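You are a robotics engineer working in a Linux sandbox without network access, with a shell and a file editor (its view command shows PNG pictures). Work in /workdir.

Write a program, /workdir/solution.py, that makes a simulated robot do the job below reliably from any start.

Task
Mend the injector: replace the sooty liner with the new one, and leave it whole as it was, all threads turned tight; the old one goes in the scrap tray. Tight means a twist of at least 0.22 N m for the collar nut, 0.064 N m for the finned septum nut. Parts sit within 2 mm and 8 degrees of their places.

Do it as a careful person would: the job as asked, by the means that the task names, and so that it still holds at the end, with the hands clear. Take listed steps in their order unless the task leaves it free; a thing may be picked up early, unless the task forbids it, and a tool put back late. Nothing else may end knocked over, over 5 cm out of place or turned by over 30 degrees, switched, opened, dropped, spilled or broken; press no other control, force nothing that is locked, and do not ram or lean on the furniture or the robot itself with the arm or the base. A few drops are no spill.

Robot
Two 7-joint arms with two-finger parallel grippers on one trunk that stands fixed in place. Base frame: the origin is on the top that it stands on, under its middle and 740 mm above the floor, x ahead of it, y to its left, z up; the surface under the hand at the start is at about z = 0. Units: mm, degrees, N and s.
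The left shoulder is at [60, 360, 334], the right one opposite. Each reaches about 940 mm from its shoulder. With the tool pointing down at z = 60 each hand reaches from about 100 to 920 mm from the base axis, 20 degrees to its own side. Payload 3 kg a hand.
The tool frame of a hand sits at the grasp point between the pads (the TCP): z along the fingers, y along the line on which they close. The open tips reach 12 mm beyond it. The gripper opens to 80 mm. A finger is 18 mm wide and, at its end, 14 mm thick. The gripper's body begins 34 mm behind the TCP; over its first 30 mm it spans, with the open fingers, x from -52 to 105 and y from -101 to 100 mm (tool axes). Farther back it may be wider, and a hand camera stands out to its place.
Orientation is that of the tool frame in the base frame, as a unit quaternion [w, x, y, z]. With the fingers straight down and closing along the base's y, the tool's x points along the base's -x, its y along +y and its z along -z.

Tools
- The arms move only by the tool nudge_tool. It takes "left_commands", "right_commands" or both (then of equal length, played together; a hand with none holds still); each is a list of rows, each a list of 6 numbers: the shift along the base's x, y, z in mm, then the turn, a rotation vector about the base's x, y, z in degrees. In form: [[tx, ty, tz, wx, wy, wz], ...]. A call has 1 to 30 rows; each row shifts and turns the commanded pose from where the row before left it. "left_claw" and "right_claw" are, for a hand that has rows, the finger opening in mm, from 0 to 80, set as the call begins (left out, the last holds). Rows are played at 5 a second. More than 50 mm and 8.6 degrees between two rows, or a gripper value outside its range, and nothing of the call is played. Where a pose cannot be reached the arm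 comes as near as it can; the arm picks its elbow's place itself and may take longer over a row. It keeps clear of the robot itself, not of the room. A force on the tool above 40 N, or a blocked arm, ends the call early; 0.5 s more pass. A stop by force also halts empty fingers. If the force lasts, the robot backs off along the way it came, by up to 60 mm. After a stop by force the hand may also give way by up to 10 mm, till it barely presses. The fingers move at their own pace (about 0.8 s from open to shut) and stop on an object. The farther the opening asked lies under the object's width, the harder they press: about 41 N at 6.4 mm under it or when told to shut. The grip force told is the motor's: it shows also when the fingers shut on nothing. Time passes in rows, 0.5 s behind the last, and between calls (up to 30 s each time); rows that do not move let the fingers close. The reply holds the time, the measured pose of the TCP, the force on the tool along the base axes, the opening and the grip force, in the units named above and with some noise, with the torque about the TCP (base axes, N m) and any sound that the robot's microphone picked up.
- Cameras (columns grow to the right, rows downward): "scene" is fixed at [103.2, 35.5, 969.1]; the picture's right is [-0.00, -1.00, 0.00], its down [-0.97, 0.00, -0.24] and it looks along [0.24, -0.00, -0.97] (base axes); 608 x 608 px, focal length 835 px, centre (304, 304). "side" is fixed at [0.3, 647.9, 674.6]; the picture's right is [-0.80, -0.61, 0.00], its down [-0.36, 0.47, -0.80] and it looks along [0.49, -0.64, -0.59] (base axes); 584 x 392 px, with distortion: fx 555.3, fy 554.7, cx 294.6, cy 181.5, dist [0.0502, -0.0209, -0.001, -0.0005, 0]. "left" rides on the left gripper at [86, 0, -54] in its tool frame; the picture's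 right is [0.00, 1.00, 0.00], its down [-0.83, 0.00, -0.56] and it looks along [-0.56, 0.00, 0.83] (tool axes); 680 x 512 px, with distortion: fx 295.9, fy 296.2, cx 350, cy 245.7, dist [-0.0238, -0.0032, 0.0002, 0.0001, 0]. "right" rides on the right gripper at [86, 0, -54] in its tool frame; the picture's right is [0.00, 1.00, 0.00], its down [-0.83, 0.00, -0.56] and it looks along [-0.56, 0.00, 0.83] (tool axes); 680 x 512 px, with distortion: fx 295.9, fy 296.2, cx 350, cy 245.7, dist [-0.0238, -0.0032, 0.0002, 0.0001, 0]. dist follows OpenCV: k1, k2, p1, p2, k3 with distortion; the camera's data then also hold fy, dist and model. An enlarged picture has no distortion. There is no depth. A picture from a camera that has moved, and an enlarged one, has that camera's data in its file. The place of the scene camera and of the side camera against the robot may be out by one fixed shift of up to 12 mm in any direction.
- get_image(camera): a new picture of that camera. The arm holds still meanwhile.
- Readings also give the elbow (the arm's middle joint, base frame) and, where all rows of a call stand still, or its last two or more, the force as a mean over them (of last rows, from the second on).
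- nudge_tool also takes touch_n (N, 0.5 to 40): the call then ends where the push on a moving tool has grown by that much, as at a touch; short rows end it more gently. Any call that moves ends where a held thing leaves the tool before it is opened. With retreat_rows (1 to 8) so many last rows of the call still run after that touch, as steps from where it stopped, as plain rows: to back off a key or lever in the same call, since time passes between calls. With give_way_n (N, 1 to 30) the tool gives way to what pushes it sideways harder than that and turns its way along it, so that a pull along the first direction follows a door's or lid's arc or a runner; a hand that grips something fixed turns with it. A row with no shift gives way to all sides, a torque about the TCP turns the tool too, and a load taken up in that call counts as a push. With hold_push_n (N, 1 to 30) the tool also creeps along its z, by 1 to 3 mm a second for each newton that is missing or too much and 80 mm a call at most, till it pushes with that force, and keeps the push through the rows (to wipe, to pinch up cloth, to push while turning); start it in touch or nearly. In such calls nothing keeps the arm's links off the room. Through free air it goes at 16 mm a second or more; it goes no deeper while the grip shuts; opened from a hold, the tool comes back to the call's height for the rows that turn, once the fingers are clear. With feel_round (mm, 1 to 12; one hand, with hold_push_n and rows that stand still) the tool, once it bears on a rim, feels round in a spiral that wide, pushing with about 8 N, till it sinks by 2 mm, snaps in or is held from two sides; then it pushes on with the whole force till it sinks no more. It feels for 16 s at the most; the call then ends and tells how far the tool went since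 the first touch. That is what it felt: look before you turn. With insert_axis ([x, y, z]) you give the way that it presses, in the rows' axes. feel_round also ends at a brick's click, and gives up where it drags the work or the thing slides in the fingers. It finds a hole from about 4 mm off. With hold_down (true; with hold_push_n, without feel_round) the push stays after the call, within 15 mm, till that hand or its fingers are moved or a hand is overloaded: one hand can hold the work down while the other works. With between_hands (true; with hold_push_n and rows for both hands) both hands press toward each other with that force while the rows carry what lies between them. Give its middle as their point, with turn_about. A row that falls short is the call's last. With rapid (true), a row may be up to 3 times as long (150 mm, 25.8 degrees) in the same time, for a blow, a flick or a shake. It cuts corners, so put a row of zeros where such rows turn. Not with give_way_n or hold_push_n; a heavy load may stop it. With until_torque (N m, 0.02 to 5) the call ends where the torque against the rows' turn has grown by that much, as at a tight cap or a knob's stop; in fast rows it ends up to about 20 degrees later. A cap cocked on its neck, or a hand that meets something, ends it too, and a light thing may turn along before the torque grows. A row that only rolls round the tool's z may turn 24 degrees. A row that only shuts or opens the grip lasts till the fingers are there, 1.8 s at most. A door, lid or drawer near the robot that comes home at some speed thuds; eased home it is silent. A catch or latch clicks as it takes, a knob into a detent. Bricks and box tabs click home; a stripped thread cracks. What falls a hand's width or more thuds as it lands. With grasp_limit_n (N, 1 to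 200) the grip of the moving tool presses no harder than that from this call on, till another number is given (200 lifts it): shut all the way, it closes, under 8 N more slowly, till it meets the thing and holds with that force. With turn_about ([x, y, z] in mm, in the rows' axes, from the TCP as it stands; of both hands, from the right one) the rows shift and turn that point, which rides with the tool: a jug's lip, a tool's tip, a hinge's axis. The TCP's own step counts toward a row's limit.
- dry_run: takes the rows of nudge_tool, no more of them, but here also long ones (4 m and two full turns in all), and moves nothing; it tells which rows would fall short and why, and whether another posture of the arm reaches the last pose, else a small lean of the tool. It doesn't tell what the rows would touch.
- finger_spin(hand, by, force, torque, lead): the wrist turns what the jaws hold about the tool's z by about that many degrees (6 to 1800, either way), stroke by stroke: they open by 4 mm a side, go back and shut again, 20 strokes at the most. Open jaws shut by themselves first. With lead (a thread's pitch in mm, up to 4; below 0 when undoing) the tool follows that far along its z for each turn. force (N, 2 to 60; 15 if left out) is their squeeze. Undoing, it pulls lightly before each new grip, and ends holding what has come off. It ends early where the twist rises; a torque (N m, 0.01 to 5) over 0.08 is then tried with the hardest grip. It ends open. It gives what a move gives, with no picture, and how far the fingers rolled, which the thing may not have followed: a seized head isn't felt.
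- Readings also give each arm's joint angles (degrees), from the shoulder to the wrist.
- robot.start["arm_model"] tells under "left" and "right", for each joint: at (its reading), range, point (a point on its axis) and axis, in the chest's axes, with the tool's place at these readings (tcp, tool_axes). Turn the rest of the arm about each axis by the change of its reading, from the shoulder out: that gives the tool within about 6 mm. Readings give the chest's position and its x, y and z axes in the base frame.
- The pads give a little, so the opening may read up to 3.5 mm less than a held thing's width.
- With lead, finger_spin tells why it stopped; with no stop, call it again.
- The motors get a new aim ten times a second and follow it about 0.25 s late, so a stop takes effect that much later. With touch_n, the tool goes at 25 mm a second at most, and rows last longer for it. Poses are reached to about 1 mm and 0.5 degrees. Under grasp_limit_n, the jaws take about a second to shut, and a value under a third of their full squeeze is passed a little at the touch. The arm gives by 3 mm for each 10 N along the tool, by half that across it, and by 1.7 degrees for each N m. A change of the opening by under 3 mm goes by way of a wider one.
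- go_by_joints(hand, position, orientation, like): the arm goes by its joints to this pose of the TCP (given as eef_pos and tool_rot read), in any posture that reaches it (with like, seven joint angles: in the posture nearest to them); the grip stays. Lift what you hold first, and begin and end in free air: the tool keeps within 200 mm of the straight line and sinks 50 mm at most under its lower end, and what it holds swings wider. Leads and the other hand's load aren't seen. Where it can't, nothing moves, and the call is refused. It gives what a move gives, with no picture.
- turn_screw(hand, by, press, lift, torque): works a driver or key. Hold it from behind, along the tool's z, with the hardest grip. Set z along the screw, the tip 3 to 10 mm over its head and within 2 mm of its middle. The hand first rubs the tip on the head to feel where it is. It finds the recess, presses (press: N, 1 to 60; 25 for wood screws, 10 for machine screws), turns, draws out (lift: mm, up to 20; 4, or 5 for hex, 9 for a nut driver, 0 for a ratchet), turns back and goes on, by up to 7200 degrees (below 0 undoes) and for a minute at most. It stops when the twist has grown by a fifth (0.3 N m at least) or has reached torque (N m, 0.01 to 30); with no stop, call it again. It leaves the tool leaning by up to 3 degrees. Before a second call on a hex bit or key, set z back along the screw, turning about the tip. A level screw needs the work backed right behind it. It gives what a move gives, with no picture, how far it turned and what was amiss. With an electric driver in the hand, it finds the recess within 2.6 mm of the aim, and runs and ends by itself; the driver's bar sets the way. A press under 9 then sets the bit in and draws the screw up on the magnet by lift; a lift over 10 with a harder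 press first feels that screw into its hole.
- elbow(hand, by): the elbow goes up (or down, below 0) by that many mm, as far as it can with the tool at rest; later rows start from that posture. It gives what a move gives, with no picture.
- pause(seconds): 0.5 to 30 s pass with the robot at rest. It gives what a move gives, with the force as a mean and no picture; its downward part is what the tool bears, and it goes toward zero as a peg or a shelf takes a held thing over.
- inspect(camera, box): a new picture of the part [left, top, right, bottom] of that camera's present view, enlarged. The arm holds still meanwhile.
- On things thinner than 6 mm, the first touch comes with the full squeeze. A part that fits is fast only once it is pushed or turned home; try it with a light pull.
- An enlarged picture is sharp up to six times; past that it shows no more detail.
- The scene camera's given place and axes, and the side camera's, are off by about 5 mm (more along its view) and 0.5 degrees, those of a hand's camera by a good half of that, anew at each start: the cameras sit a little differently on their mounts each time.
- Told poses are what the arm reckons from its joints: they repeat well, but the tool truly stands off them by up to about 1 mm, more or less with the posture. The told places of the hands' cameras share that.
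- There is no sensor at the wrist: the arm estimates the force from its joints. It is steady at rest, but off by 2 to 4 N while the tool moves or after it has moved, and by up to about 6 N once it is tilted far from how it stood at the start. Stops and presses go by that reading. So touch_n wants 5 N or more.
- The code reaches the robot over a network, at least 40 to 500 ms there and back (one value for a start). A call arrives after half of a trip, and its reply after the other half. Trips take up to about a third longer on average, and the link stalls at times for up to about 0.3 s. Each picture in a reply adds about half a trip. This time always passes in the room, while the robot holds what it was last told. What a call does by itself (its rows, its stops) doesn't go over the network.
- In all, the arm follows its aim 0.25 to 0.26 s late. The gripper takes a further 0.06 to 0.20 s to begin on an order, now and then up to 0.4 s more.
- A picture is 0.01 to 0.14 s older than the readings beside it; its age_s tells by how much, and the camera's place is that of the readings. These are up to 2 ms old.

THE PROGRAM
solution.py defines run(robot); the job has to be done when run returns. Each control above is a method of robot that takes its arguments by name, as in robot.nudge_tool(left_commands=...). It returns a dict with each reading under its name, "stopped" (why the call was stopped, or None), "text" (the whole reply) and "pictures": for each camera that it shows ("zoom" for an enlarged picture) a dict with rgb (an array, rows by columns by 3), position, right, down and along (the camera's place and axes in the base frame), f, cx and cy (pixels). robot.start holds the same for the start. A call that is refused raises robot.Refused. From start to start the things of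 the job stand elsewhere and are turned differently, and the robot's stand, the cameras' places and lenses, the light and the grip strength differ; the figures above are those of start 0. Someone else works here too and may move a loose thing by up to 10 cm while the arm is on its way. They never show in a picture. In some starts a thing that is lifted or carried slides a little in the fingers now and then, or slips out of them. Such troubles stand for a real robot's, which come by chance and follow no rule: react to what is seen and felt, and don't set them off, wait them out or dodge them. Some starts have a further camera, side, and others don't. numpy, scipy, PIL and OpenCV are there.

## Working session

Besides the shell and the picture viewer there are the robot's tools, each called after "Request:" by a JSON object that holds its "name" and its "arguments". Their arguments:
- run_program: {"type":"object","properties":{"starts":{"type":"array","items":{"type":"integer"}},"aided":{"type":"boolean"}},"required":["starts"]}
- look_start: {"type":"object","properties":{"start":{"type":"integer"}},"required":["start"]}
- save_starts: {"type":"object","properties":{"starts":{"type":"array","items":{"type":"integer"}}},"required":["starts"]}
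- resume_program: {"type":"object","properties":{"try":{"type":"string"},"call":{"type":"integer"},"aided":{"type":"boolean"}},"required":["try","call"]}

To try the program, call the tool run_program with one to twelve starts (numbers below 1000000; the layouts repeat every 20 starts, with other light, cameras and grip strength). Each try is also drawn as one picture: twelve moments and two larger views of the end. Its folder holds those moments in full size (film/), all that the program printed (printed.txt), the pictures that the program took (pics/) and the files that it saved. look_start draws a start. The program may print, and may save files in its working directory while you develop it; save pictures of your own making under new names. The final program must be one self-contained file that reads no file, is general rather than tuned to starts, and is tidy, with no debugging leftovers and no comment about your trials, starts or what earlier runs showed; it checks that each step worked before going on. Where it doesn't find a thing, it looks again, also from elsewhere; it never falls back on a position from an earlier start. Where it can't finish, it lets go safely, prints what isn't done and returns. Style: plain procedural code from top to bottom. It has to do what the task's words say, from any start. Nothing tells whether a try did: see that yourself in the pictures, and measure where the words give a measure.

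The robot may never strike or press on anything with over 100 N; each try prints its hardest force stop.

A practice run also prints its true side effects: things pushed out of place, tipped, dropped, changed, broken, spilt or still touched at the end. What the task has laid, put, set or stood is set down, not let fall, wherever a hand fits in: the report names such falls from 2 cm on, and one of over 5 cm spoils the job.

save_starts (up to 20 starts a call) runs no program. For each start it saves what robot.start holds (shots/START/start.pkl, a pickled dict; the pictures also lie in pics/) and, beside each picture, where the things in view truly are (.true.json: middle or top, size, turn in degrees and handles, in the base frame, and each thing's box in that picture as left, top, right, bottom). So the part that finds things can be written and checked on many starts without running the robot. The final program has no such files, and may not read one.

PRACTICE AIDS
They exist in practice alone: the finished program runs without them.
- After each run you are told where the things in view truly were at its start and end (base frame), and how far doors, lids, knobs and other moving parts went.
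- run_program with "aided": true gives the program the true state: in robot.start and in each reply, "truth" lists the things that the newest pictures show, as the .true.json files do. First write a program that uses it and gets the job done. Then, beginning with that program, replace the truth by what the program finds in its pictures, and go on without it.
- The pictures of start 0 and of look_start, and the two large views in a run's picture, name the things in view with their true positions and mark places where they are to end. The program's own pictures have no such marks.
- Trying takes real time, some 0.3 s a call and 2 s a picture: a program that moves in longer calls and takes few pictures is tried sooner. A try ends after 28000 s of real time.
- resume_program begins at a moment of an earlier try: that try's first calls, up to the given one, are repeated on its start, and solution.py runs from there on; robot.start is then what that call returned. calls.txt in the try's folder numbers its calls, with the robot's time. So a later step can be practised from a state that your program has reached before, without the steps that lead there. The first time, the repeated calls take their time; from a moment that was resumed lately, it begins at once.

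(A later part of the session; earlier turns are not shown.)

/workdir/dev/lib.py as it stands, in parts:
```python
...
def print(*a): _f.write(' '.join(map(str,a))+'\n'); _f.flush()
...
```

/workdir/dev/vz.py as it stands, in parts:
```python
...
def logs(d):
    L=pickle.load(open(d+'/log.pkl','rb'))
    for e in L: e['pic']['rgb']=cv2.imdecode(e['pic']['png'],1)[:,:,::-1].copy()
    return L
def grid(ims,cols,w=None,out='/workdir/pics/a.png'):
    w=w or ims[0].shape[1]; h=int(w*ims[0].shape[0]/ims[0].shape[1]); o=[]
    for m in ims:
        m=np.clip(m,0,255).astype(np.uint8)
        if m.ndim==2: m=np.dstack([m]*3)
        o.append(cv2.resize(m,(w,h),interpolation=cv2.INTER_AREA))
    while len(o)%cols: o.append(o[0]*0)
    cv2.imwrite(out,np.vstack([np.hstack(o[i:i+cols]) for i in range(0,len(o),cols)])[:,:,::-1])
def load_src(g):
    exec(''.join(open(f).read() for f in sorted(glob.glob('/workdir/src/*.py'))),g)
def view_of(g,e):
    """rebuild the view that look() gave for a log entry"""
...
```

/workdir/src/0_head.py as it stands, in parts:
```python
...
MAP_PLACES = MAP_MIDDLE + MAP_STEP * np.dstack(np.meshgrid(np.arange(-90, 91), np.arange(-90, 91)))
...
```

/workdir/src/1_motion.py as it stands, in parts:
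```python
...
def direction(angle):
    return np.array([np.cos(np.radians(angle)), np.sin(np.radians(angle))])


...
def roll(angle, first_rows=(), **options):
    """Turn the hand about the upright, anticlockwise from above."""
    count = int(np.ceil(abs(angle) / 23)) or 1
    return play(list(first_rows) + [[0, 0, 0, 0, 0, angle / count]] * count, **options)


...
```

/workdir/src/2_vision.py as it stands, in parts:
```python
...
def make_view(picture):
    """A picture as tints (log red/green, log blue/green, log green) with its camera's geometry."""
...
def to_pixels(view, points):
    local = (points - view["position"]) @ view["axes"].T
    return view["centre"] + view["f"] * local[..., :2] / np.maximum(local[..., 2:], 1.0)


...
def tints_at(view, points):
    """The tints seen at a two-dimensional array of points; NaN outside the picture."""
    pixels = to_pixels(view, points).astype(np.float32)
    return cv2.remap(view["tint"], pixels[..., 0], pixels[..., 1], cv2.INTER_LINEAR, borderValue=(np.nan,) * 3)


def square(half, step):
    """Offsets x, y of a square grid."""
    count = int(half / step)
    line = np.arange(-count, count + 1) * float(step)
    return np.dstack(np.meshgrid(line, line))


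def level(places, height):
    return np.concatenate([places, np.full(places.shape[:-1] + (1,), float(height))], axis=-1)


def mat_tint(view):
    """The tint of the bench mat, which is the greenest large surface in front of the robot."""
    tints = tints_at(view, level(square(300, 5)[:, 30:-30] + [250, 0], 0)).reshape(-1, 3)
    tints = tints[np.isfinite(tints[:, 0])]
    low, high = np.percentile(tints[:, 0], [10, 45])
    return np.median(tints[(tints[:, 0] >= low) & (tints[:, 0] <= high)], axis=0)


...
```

View /workdir/pics/a.png

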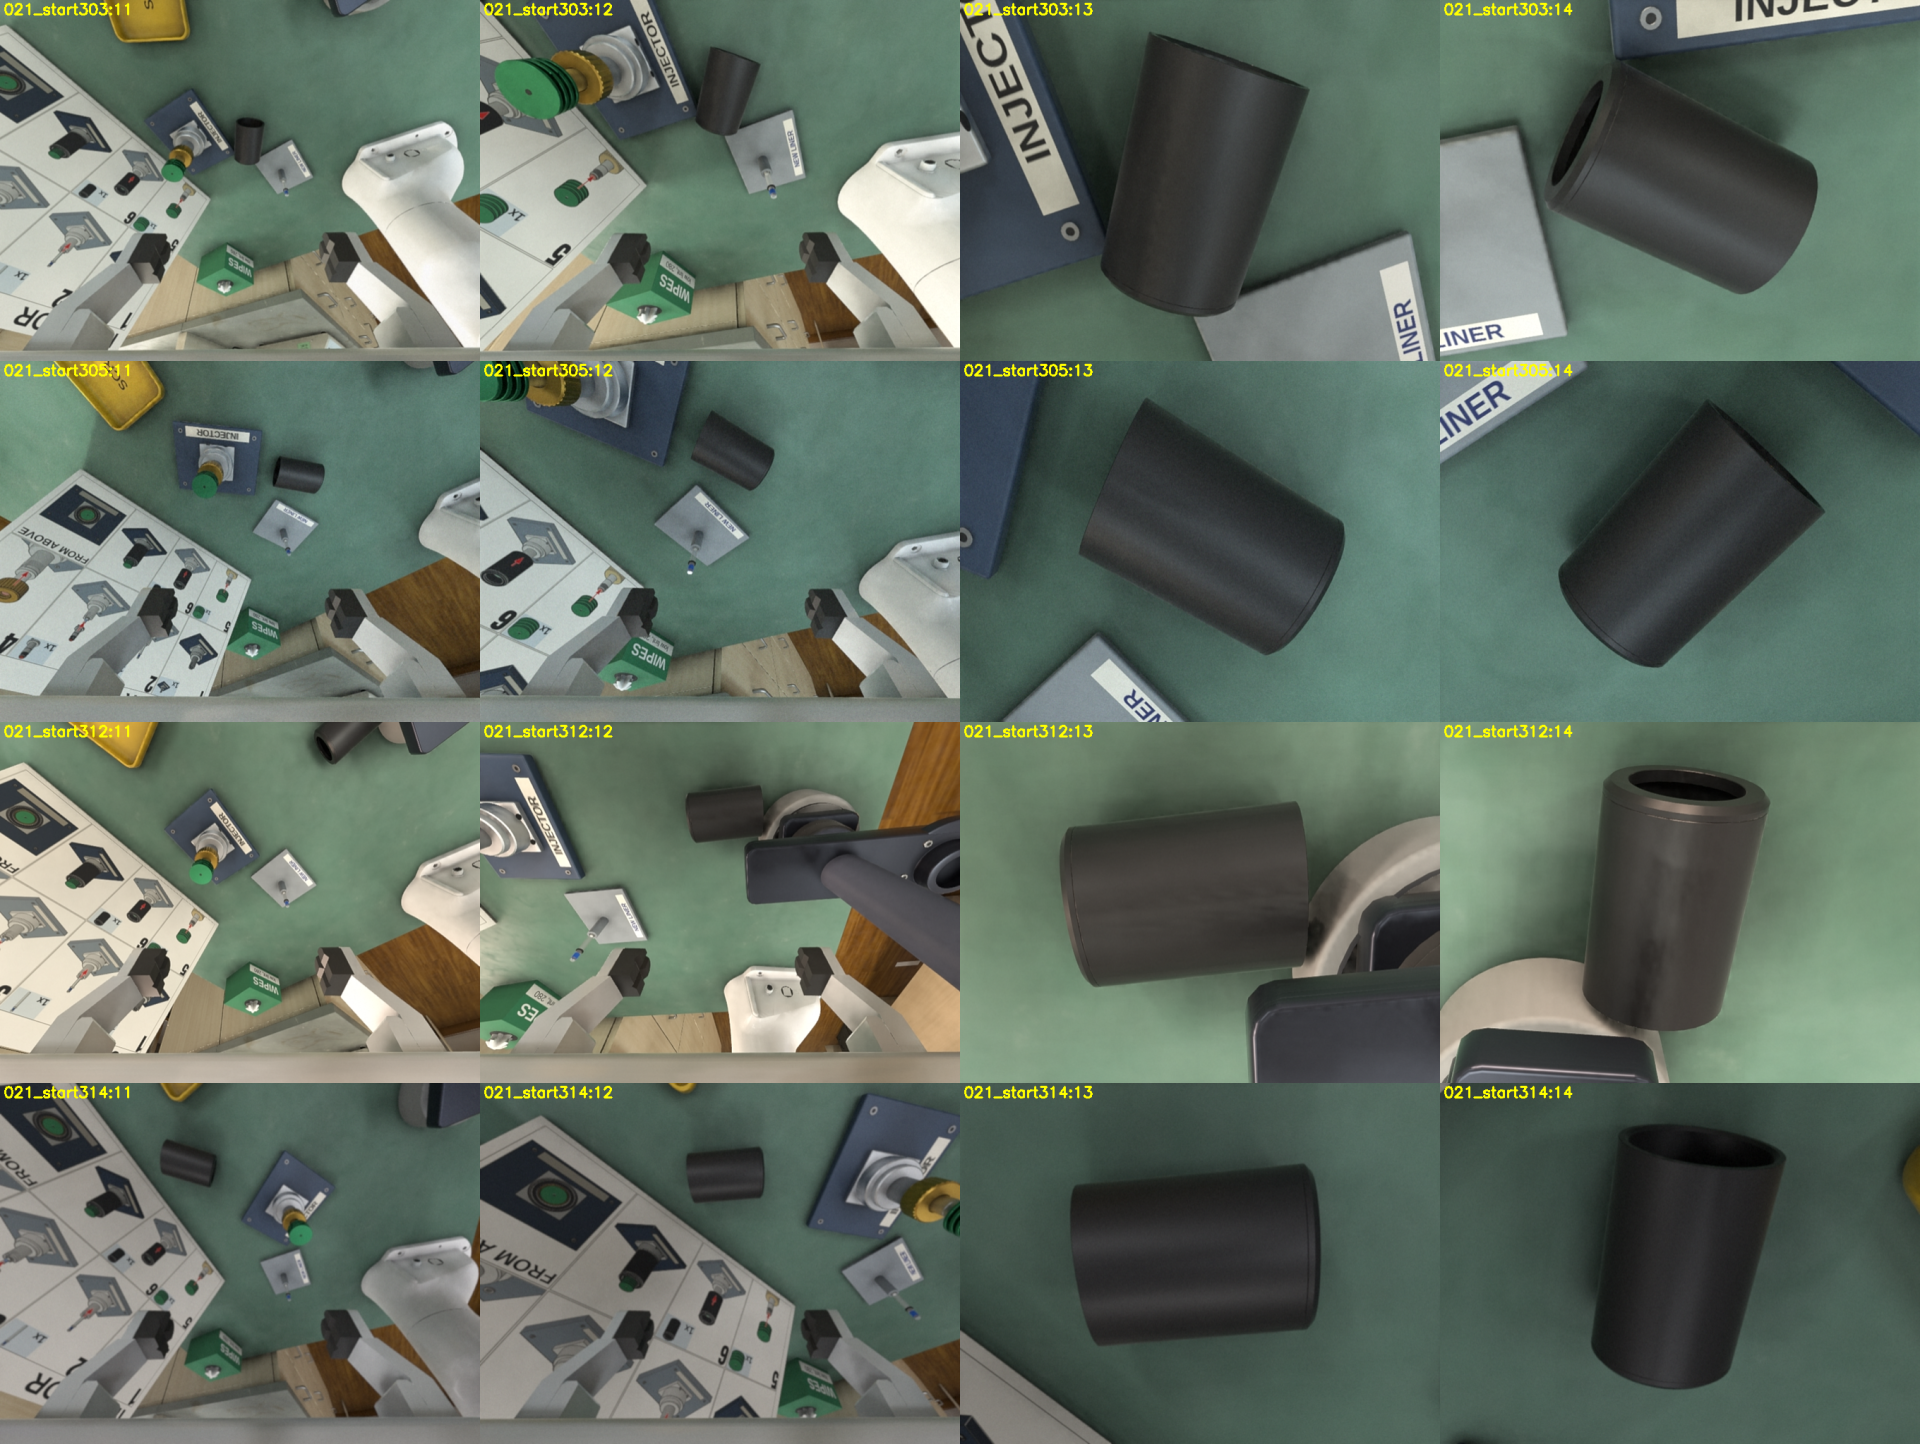

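```bash
cd /workdir && cat > dev/t6.py <<'EOF'
import sys; sys.path.insert(0,'/workdir/dev')
from vz import *
g={}; load_src(g); globals().update({k:v for k,v in g.items() if not k.startswith('__')})
C={'021_start303':(244,120),'021_start305':(246,33),'021_start312':(88,-35),'021_start314':(363,-47),'021_start308':(565,-184)}
ims=[]
for d,c in C.items():
    L=logs('/workdir/runs/'+d)
    v=view_of(g,L[13]); t=v['tint']
    p=tints_at(v,level(square(14,1)+c,45)).reshape(-1,3)
    print(d,np.round(np.percentile(p,[2,50,98],axis=0),2).T.tolist())
    ims+= [L[13]['pic']['rgb'],np.dstack([t[...,0]*300+128,t[...,1]*300+128,t[...,2]*0+128]),(t[...,2]+2)*100,(np.hypot(t[...,0]-.19,t[...,1]-.14))*600]
grid(ims,4,420)
EOF
python3 dev/t6.py
```

```text
021_start303 [[0.21, 0.24, 0.29], [0.08, 0.13, 0.16], [-0.94, -0.69, -0.48]]
021_start305 [[0.2, 0.23, 0.29], [0.06, 0.12, 0.15], [-0.99, -0.71, -0.54]]
021_start312 [[0.24, 0.25, 0.26], [0.11, 0.12, 0.13], [-0.96, -0.77, -0.7]]
021_start314 [[0.22, 0.24, 0.26], [0.09, 0.12, 0.15], [-0.93, -0.67, -0.43]]
021_start308 [[0.22, 0.24, 0.27], [0.11, 0.13, 0.2], [-1.05, -0.55, -0.38]]
```

View /workdir/pics/a.png

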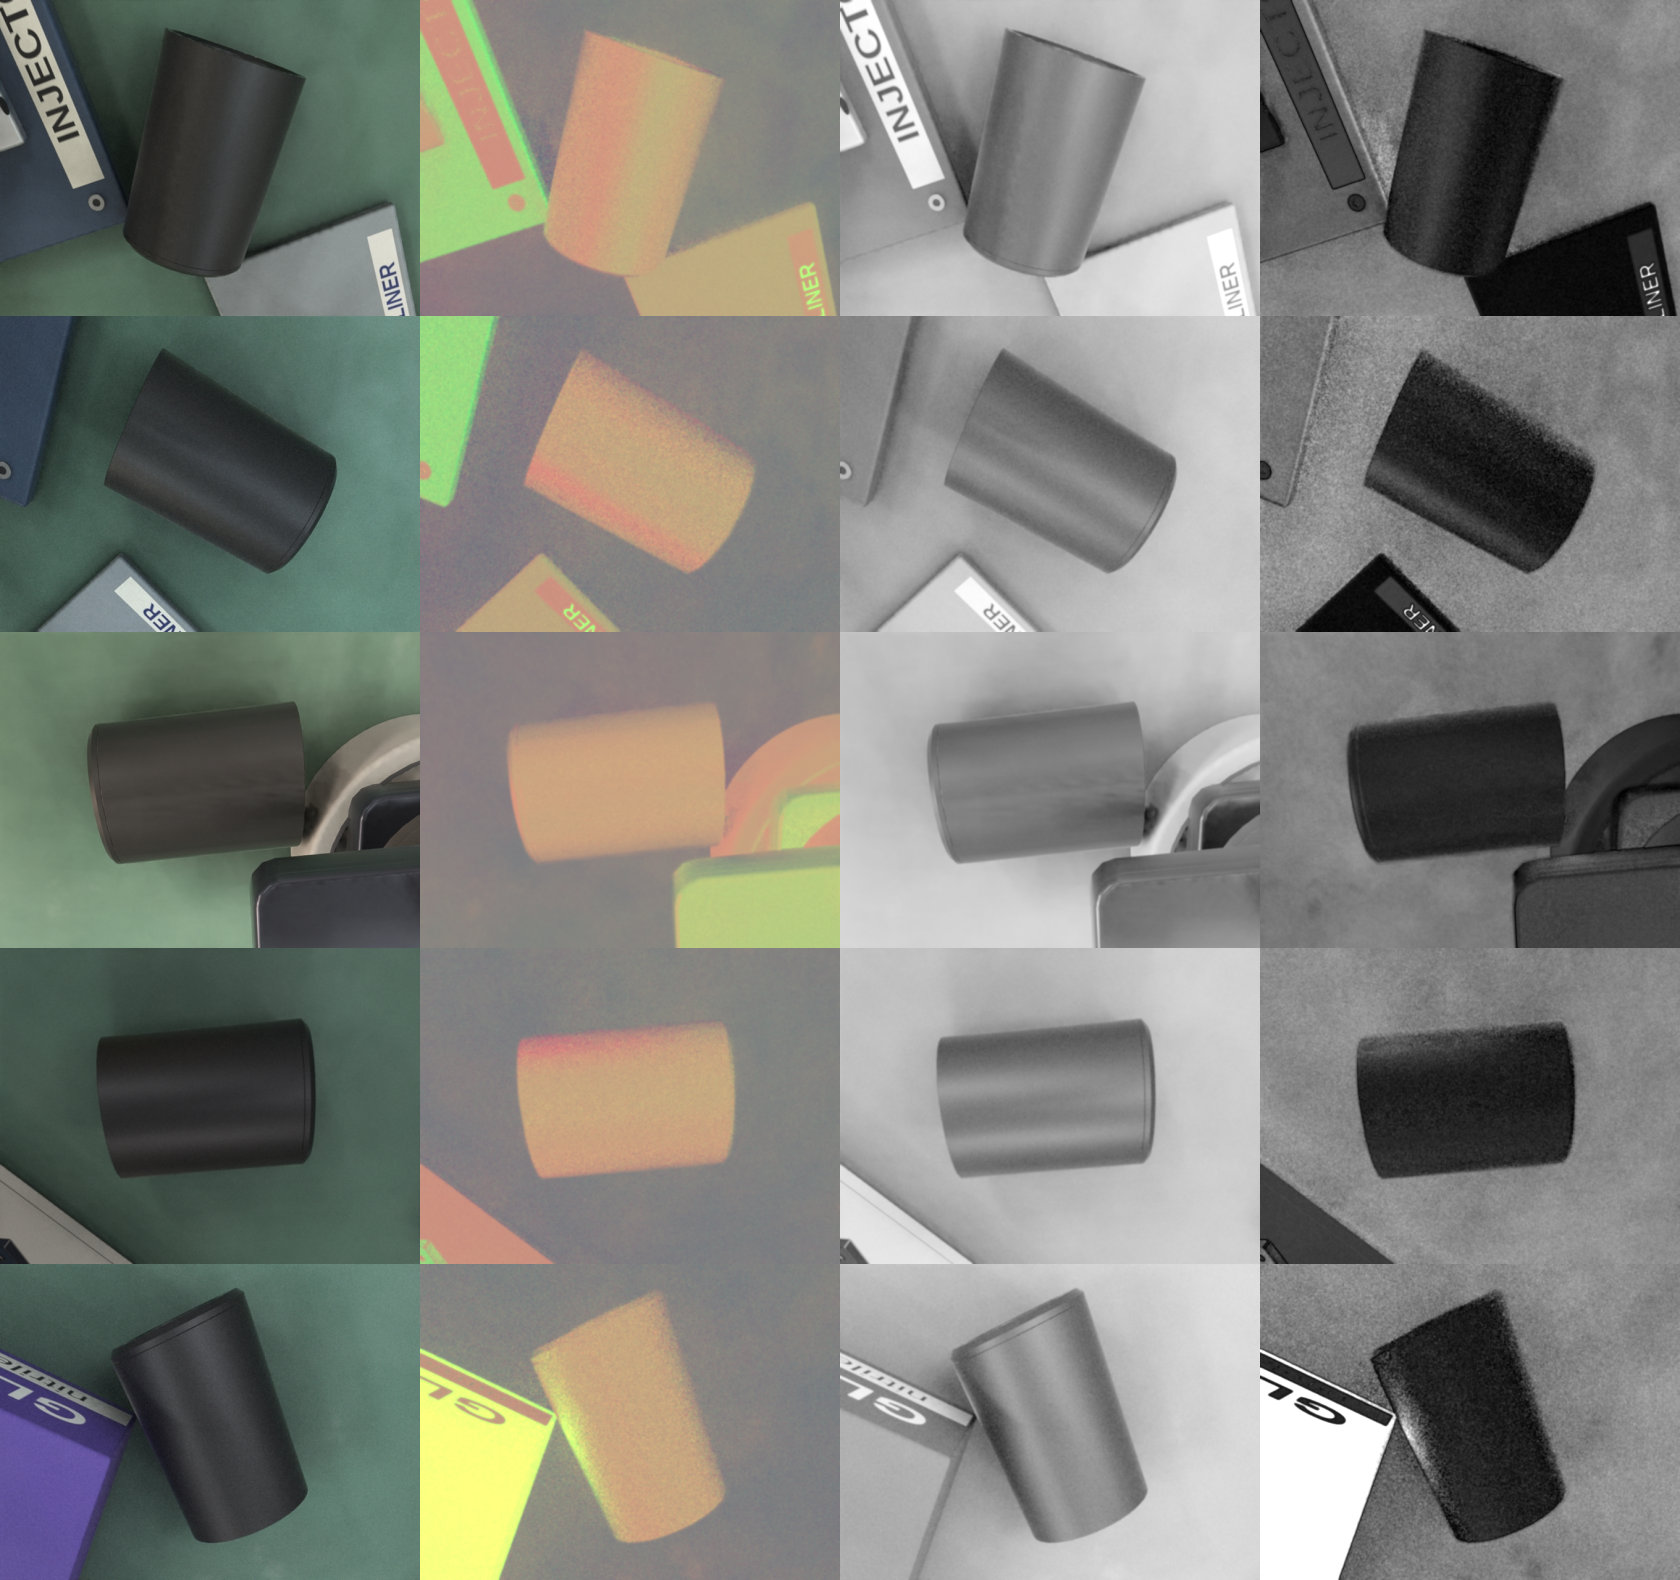

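```bash
cd /workdir && cat > dev/t6.py <<'EOF'
import sys,time; sys.path.insert(0,'/workdir/dev')
from vz import *
g={}; load_src(g); globals().update({k:v for k,v in g.items() if not k.startswith('__')})
from scipy.optimize import minimize
C={'021_start303':(244,120),'021_start305':(246,33),'021_start312':(88,-35),'021_start314':(363,-47),'021_start308':(565,-184)}
PROFILE=[(-37,25),(34.3,25),(37,22.5)]
def outline(view,pose,grow=0.0,prof=None):
    along,across=np.append(direction(pose[3]),0),np.append(direction(pose[3]+90),0)
    turn=np.radians(np.arange(0,360,6))[:,None]
    ring=np.cos(turn)*across+np.sin(turn)*[0,0,1]
    pts=np.concatenate([pose[:3]+(s+np.sign(s)*grow)*along+(r+grow)*ring for s,r in prof or PROFILE])
    return cv2.convexHull(to_pixels(view,pts).astype(np.float32))[:,0]
def samples(poly,n=300):
    poly=np.vstack([poly,poly[:1]]); d=np.r_[0,np.cumsum(np.linalg.norm(np.diff(poly,axis=0),axis=1))]
    s=np.linspace(0,d[-1],n,endpoint=False)
    return np.c_[np.interp(s,d,poly[:,0]),np.interp(s,d,poly[:,1])]
def contrast(view,pose,band,prof=None):
    p=samples(outline(view,pose,0,prof)); t=np.roll(p,-1,0)-np.roll(p,1,0); n=t[:,::-1]*[1,-1]/np.linalg.norm(t,axis=1)[:,None]
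    px=view['f']/np.linalg.norm(pose[:3]-view['position'])
    o,i=(ndimage.map_coordinates(view['tint'][...,2],(p+s*band*px*n).T[::-1],order=1,mode='nearest') for s in(1,-1))
    return np.mean(np.tanh((o-i)/0.3))
def fit(view,start,prof=None):
    x=np.array(start,float)
    for band in(4,1.5,0.5):
        r=minimize(lambda q:-contrast(view,q,band,prof)+((q[2]-25)/25)**2,x,method='Nelder-Mead',options=dict(initial_simplex=x+np.vstack([np.zeros(4),np.eye(4)*band]),xatol=.05,fatol=1e-3)); x=r.x
    return -r.fun,x
if __name__=='__main__':
  ims=[]
  for d,c in C.items():
    L=logs('/workdir/runs/'+d)
    for i in (12,13,14,15):
        v=view_of(g,L[i]); t0=time.time()
        a=max(range(0,180,6),key=lambda a:contrast(v,np.r_[c,25,a],4))
        R=[fit(v,np.r_[c,25,a+k]) for k in(0,180)]
        print(d,i,[(round(s,3),np.round(x,1).tolist()) for s,x in R],'%.1fs'%(time.time()-t0))
        s,x=max(R,key=lambda r:r[0]); m=L[i]['pic']['rgb'].copy(); m=np.clip(m*1.6,0,255).astype(np.uint8)
        for q in samples(outline(v,x),150): cv2.circle(m,tuple(int(z*16) for z in q),12,(255,255,0),-1,16,4)
        cv2.circle(m,tuple(to_pixels(v,x[:3]+np.append(30*direction(x[3]),22)).astype(int)),8,(255,0,0),-1)
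        ims.append(m)
  grid(ims,4,480)
EOF
python3 dev/t6.py
```

```text
021_start303 12 [(np.float64(0.488), [244.2, 121.3, 24.2, 52.2]), (np.float64(0.493), [244.1, 121.2, 22.6, 232.1])] 0.3s
021_start303 13 [(np.float64(0.736), [244.5, 121.2, 25.2, 52.0]), (np.float64(0.723), [244.1, 120.9, 23.8, 231.9])] 0.2s
021_start303 14 [(np.float64(0.76), [243.7, 120.5, 24.4, 52.2]), (np.float64(0.746), [243.7, 119.7, 25.9, 232.3])] 0.2s
021_start303 15 [(np.float64(0.698), [244.6, 120.9, 25.3, 52.4]), (np.float64(0.633), [244.2, 120.5, 25.4, 232.4])] 0.2s
021_start305 12 [(np.float64(0.545), [244.4, 34.0, 25.3, 126.1]), (np.float64(0.542), [244.9, 33.6, 24.4, 306.1])] 0.1s
021_start305 13 [(np.float64(0.762), [244.4, 33.7, 26.4, 126.1]), (np.float64(0.734), [244.8, 33.6, 25.0, 306.1])] 0.2s
021_start305 14 [(np.float64(0.872), [243.5, 34.3, 26.0, 126.3]), (np.float64(0.841), [243.1, 33.6, 24.3, 306.0])] 0.2s
021_start305 15 [(np.float64(0.53), [247.1, 29.5, 27.7, 126.2]), (np.float64(0.597), [244.7, 32.9, 26.0, 306.3])] 0.2s
021_start312 12 [(np.float64(0.408), [87.8, -33.5, 22.6, 0.8]), (np.float64(0.41), [85.7, -33.9, 24.6, 181.0])] 0.2s
021_start312 13 [(np.float64(0.589), [87.7, -34.6, 26.0, 0.9]), (np.float64(0.566), [87.0, -34.5, 25.6, 180.9])] 0.2s
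021_start312 14 [(np.float64(0.755), [87.7, -35.3, 25.8, 0.9]), (np.float64(0.729), [85.1, -35.5, 25.2, 180.8])] 0.1s
021_start312 15 [(np.float64(0.544), [88.1, -35.0, 25.7, 1.0]), (np.float64(0.521), [87.8, -35.4, 23.6, 181.2])] 0.2s
021_start314 12 [(np.float64(0.582), [362.0, -46.7, 24.4, 140.7]), (np.float64(0.566), [362.5, -47.2, 24.6, 320.6])] 0.1s
021_start314 13 [(np.float64(0.861), [361.8, -47.1, 26.2, 140.7]), (np.float64(0.827), [362.4, -47.6, 25.8, 320.7])] 0.1s
021_start314 14 [(np.float64(0.868), [362.3, -47.1, 26.2, 140.7]), (np.float64(0.845), [362.5, -47.7, 24.7, 320.6])] 0.2s
021_start314 15 [(np.float64(0.851), [361.7, -46.6, 26.0, 140.9]), (np.float64(0.775), [363.1, -47.6, 26.2, 320.9])] 0.2s
021_start308 12 [(np.float64(0.598), [566.6, -182.6, 25.5, 41.3]), (np.float64(0.626), [566.4, -183.0, 24.1, 221.4])] 0.1s
021_start308 13 [(np.float64(0.808), [566.2, -182.9, 27.6, 41.6]), (np.float64(0.866), [566.1, -183.3, 26.1, 221.7])] 0.2s
021_start308 14 [(np.float64(0.799), [566.3, -182.7, 25.2, 41.5]), (np.float64(0.821), [566.2, -183.6, 26.5, 221.8])] 0.2s
021_start308 15 [(np.float64(0.78), [566.8, -183.4, 24.8, 41.8]), (np.float64(0.803), [566.1, -183.3, 26.4, 221.8])] 0.1s
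```

View /workdir/pics/a.png

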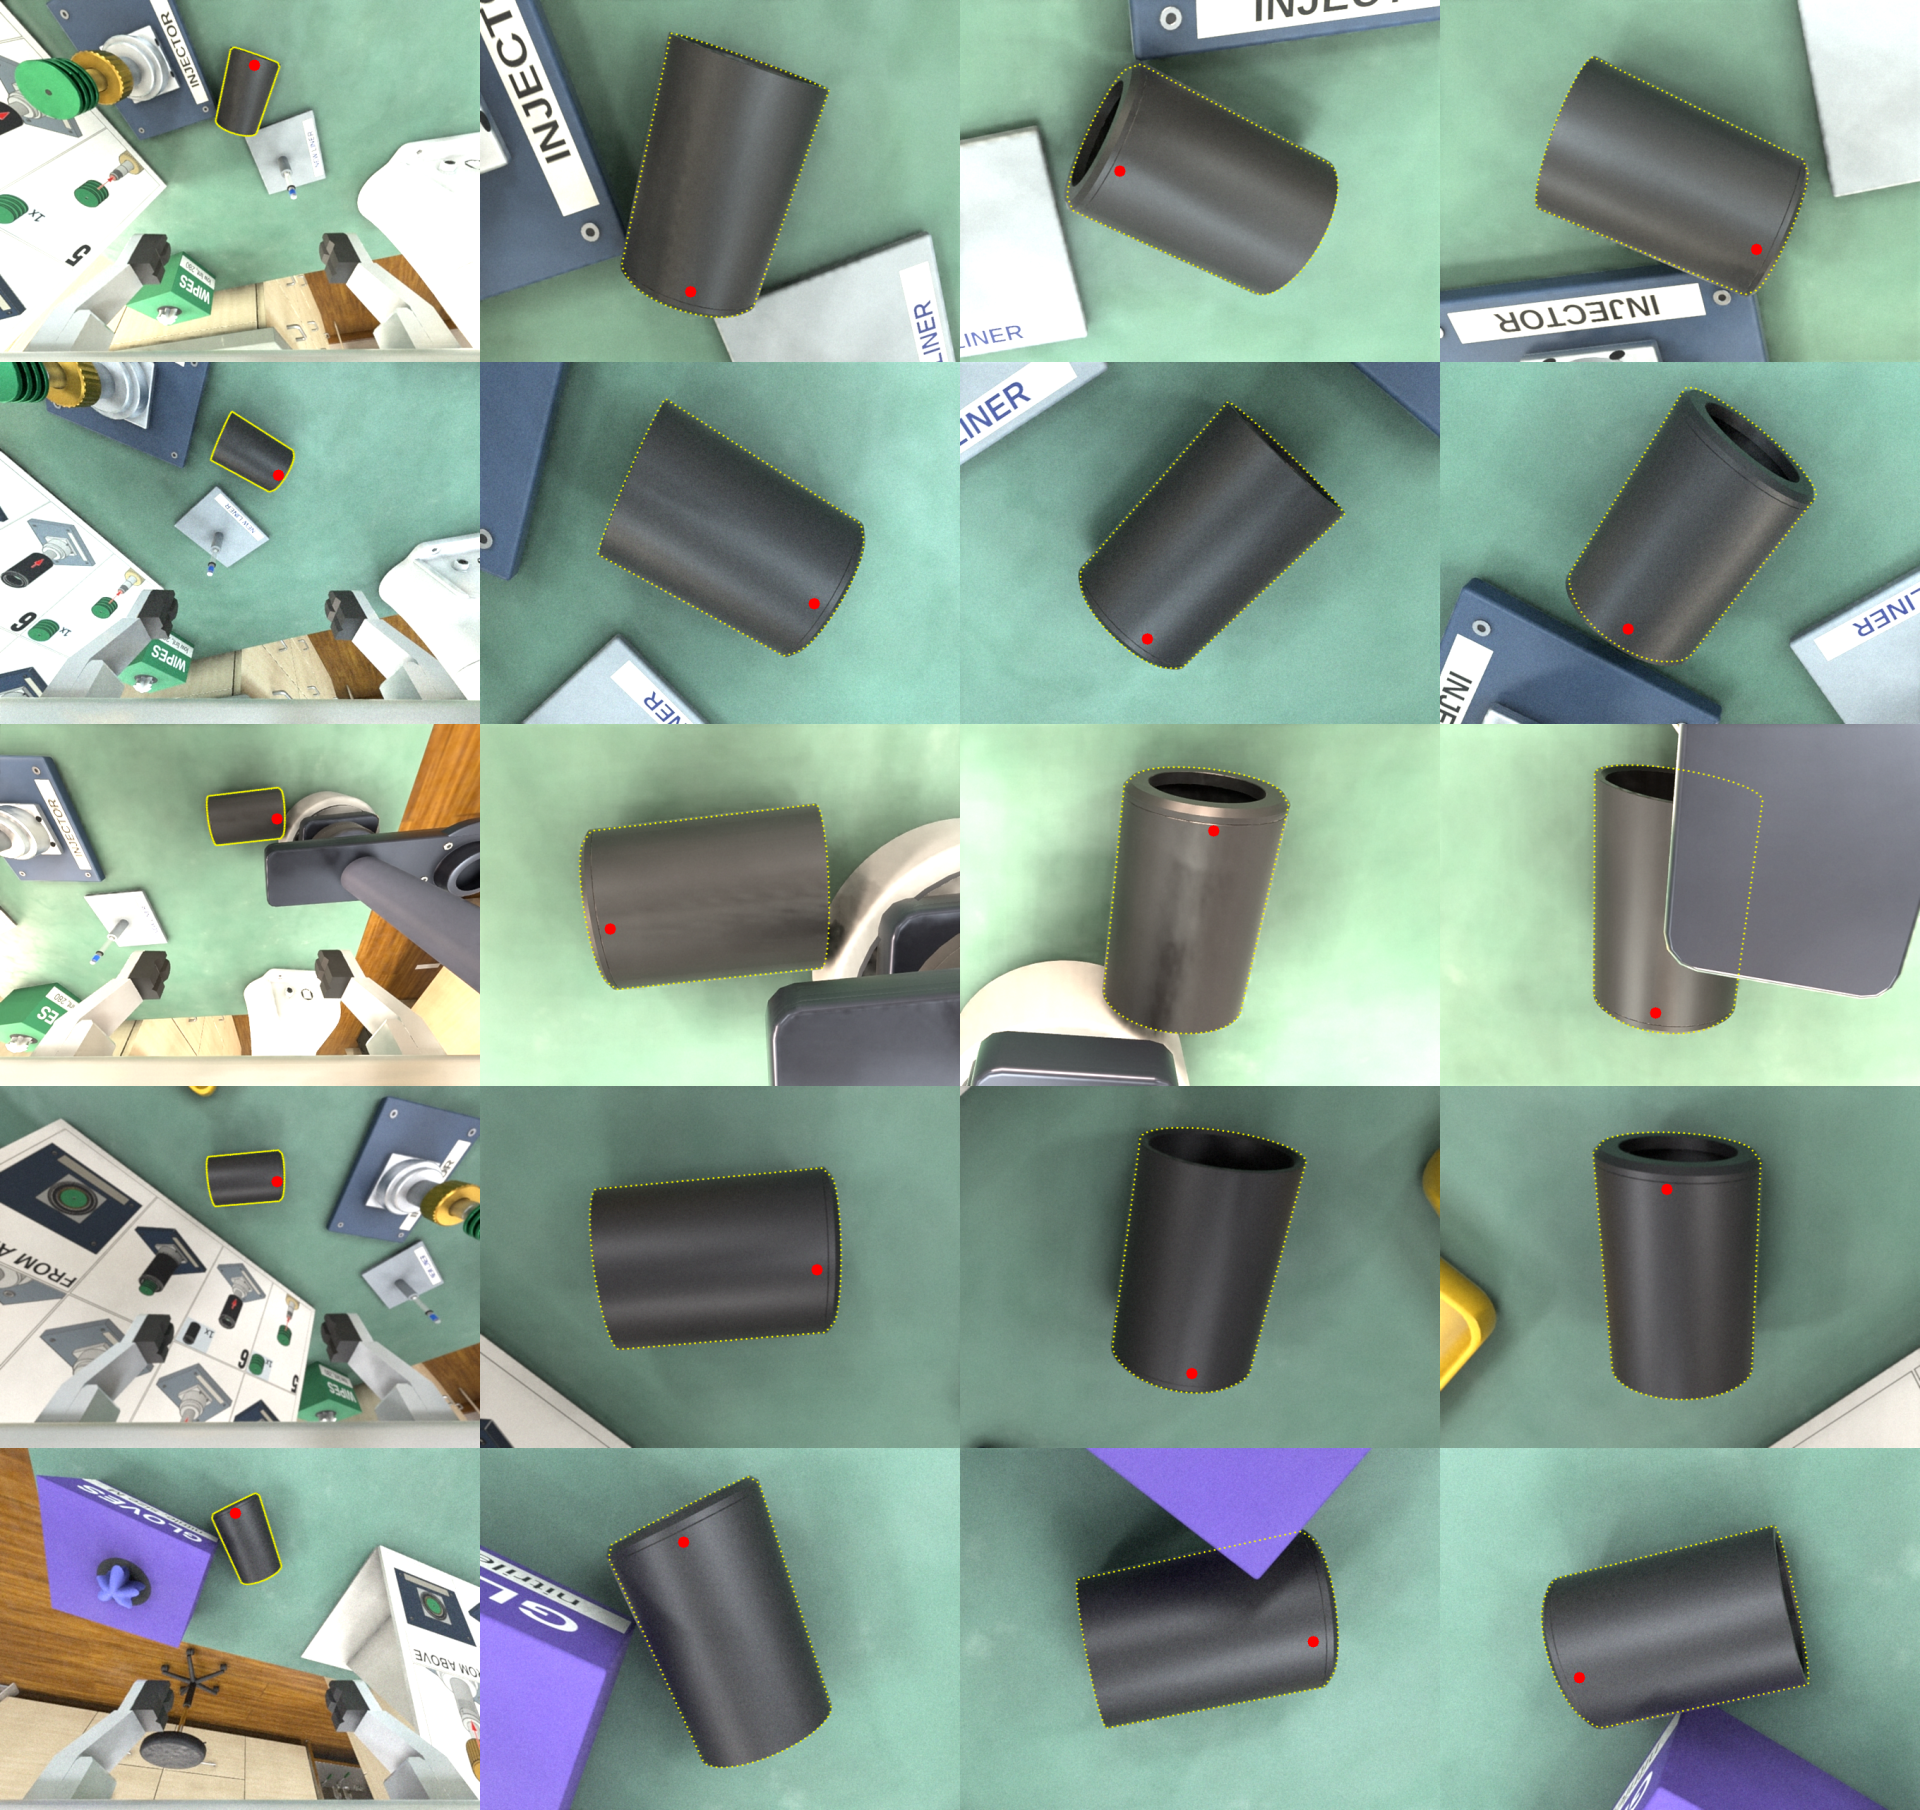

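```bash
cd /workdir && cat > dev/t7.py <<'EOF'
from t6 import *
T={'021_start303':(244,120.7,25.5,52),'021_start305':(244.4,33.7,25.5,126),'021_start312':(88,-35,25.5,1),'021_start314':(362,-47,25.5,141),'021_start308':(566,-183,25.5,221.7)}
V=[(view_of(g,e),np.array(T[d],float)) for d in T for e in logs('/workdir/runs/'+d)[13:16]]
def f(view,x,prof,bands):
    for band in bands:
        r=minimize(lambda q:-contrast(view,q,band,prof)+((q[2]-25)/25)**2,x,method='Nelder-Mead',options=dict(initial_simplex=x+np.vstack([np.zeros(4),np.eye(4)*band]),xatol=.03,fatol=1e-4)); x=r.x
    return -r.fun
for prof in ([(-37,25),(34.3,25),(37,22.5)],[(-37,25),(35,25),(37,23)],[(-37,25),(35,25),(37,22)],[(-37,25),(34.5,25),(37,22.5)],[(-37,25),(34,25),(37,22)],[(-37,25),(35,25),(37,22.5)]):
  for bands in((1,.5),(1,.3)):
    A=np.array([[f(v,x+[0,0,0,k],prof,bands) for k in(0,180)] for v,x in V])
    print(prof[1:],bands,round(A[:,0].mean(),3),np.round((A[:,0]-A[:,1])*100).astype(int))
EOF
cd dev && python3 t7.py
```

```text
[(34.3, 25), (37, 22.5)] (1, 0.5) 0.76 [1 1 6 3 3 1 2 3 2 3 2 8 6 2 2]
[(34.3, 25), (37, 22.5)] (1, 0.3) 0.642 [5 0 6 6 6 0 3 4 4 4 5 9 6 5 7]
[(35, 25), (37, 23)] (1, 0.5) 0.764 [ 2 -1  5  3  3  2  3  3  3  3  3  4  4  2  3]
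[(35, 25), (37, 23)] (1, 0.3) 0.647 [ 6 -3  5  7  5  1  4  5  4  4  6  9  4  5  7]
[(35, 25), (37, 22)] (1, 0.5) 0.76 [1 0 7 3 3 0 2 0 2 3 1 7 5 2 2]
[(35, 25), (37, 22)] (1, 0.3) 0.64 [ 5 -4  7  7  6 -1  3  0  4  4  4  7  9  5 -1]
[(34.5, 25), (37, 22.5)] (1, 0.5) 0.761 [1 1 6 3 3 1 3 2 2 3 2 7 6 2 2]
[(34.5, 25), (37, 22.5)] (1, 0.3) 0.639 [ 6 -1  6  7  6  0  3  4  4  4  5  9  6  5 -2]
[(34, 25), (37, 22)] (1, 0.5) 0.753 [0 3 7 3 3 1 2 1 2 4 2 7 8 2 2]
[(34, 25), (37, 22)] (1, 0.3) 0.632 [ 5  1  7  5  6 -1  2  2  4  4  5  9  9  4  0]
[(35, 25), (37, 22.5)] (1, 0.5) 0.763 [ 1 -1  6  3  3  1  3  2  3  3  2  7  5  2  2]
[(35, 25), (37, 22.5)] (1, 0.3) 0.648 [ 6 -4  6  7  6  0  4  2  5  4  5  8  6  5  7]
```

```bash
cd /workdir && rm -rf src_v2 && cp -r src src_v2 && python3 - <<'EOF'
import pickle
st=pickle.load(open('/workdir/shots/0/start.pkl','rb'))
for h in ('left','right'): print(h,[(j['range']) for j in st['arm_model'][h]['joints']] if 'joints' in st['arm_model'][h] else st['arm_model'][h])
EOF
cat dev/t4.py
```

```text
left {'at': [-3.68, -22.01, 0.09, 139.61, -0.05, 62.36, -3.56], 'range': [[-164.0, 164.0], [-99.0, 99.0], [-164.0, 164.0], [6.0, 174.0], [-164.0, 164.0], [-33.0, 179.0], [-209.0, 119.0]], 'point': [[60.0, 360.0, 0.0], [60.0, 360.0, 0.0], [-58.2, 352.4, 293.0], [18.1, 357.2, 323.9], [395.9, 381.0, 219.1], [395.9, 381.0, 219.1], [483.8, 386.7, 112.2]], 'axis': [[0.0, 0.0, -1.0], [-0.0643, 0.9979, 0.0], [0.374, 0.0241, -0.9271], [-0.0628, 0.998, 0.0006], [-0.8845, -0.0559, 0.4633], [-0.0624, 0.9981, 0.0014], [-0.0006, -0.0014, 1.0]], 'slides': [False, False, False, False, False, False, False], 'tcp': [483.9, 386.8, 12.2], 'tool_axes': [[-1.0, -0.0003, -0.0006], [-0.0003, 1.0, 0.0014], [0.0006, 0.0014, -1.0]]}
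right {'at': [19.28, 10.33, 5.83, 109.74, -1.28, 60.0, 25.64], 'range': [[-164.0, 164.0], [-99.0, 99.0], [-164.0, 164.0], [6.0, 174.0], [-164.0, 164.0], [-33.0, 179.0], [-209.0, 119.0]], 'point': [[60.0, -360.0, 0.0], [60.0, -360.0, 0.0], [113.5, -341.3, 310.9], [186.9, -306.7, 296.2], [524.7, -146.7, 175.6], [524.7, -146.7, 175.6], [604.1, -108.8, 68.5]], 'axis': [[0.0, 0.0, 1.0], [-0.3301, 0.9439, 0.0], [0.1692, 0.0592, 0.9838], [-0.4227, 0.9061, 0.0182], [0.7808, 0.3743, -0.5002], [-0.4328, 0.9015, -0.0011], [0.0003, -0.0011, -1.0]], 'slides': [False, False, False, False, False, False, False], 'tcp': [604.1, -108.9, -31.5], 'tool_axes': [[-1.0, -0.0001, -0.0003], [-0.0001, 1.0, -0.0011], [0.0003, -0.0011, -1.0]]}
import sys,time; sys.path.insert(0,'/workdir/dev')
from vz import *
exec(''.join(open(f).read() for f in sorted(glob.glob('/workdir/src/*.py'))))
def in_reach(p): return True
ims=[]
def C(p): return tuple(map(int,((p-MAP_PLACES[0,0])/5)))
for s in range(20):
    st,T=shots(s); v=make_view(st['pictures']['scene']); v['tint']-=mat_tint(v)
    state.update({'hand':'right','parked':{},'plates':{n:find_plate(v,n,MAP_MIDDLE,450) for n in PLATES},"bare": np.zeros(MAP_PLACES.shape[:2], bool), "white": np.zeros(MAP_PLACES.shape[:2], bool)})
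    note_bench(v); state['first seen']=[p for p,_ in state['plates'].values()]
    im=np.dstack([skyline({})*.9]*3).astype(np.uint8).copy(); im[~state['bare']&~furniture()]=(0,0,160)
    out=[]; t0=time.time()
    for n in PARTS:
        sp=list(parking_spots(n,state['parked'],10))
        for p,y in sp: c=C(p); im[c[1],c[0]]=(0,255,0) if n=='guard' else (255,255,0)
        b=choose_spot(n); out.append((len(sp),b[0].tolist(),round(b[1])))
        state['parked'][n]=b; cv2.circle(im,C(b[0]),PARTS[n][0]//10,(255,0,0),-1)
    ps=laying_moves(*state["plates"]["tray"]); room=min(headroom(p,skyline(state['parked'])) for p in ps); wr=min(wrist_room(p) for p in ps); e=ps[-1][1].apply([-1,0,0]); ex=(round(wr),round(wrap(angle_of(e)-state["plates"]["tray"][1],180)),round(wrap(angle_of(e)-bearing(state["plates"]["tray"][0]))),round(np.degrees(np.arcsin(-e[2]))))
    for q in ps[-1][0]+ps[-1][1].apply(HAND_BODY): c=C(q[:2]); im[c[1],c[0]]=(255,0,255)
    print(s,out,'lay room',round(room),ex,round(time.time()-t0,1)); ims.append(cv2.resize(im[::-1,::-1].transpose(1,0,2),None,fx=2,fy=2,interpolation=cv2.INTER_NEAREST))
grid(ims,5,362)
```

```bash
cd /workdir && cat > dev/t8.py <<'EOF'
import sys,time; sys.path.insert(0,'/workdir/dev')
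from vz import *
g={}; load_src(g); globals().update({k:v for k,v in g.items() if not k.startswith('__')})
for d in sorted(glob.glob('/workdir/runs/022*')):
    L=logs(d); S=pickle.load(open(d+'/states.pkl','rb'))
    e=[e for e in L if e['camera']=='right'][0]; st=pickle.loads(S[e['n']-1]); bare=np.unpackbits(st['bare'])[:181*181].reshape(181,181).astype(bool)
    v=make_view(e['pic']); a=mat_tint(v)
    t=tints_at(v,level(MAP_PLACES,0)); ahead=np.all(abs(MAP_PLACES-[250,0])<=[150,300],axis=-1)
    t=t[(ahead|bare)&np.isfinite(t[...,0])]; lo,hi=np.percentile(t[:,0],[10,45]); b=np.median(t[(t[:,0]>=lo)&(t[:,0]<=hi)],axis=0)
    print(d[-3:],np.round(a,2),np.round(b-a,3))
EOF
python3 dev/t8.py
```

```text
400 [-0.24 -0.08  4.92] [-0.005 -0.008 -0.083]
401 [-0.27 -0.09  4.74] [-0.003 -0.004  0.003]
402 [-0.26 -0.13  4.75] [-0.005 -0.004  0.011]
403 [-0.22 -0.16  4.75] [0.001 0.001 0.   ]
405 [-0.24 -0.17  4.79] [ 0.002 -0.004 -0.03 ]
407 [-0.26 -0.07  4.95] [-0.003 -0.006 -0.033]
408 [-0.21 -0.11  4.92] [-0.001 -0.004 -0.04 ]
409 [-0.22 -0.12  4.78] [-0.009 -0.006 -0.04 ]
411 [-0.28 -0.05  4.84] [-0.002  0.002 -0.008]
413 [-0.25 -0.18  4.93] [-0.004 -0.003  0.017]
416 [-0.23 -0.09  4.5 ] [-0.013  0.003  0.051]
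419 [-0.21 -0.15  4.81] [-0.003 -0.011 -0.026]
```

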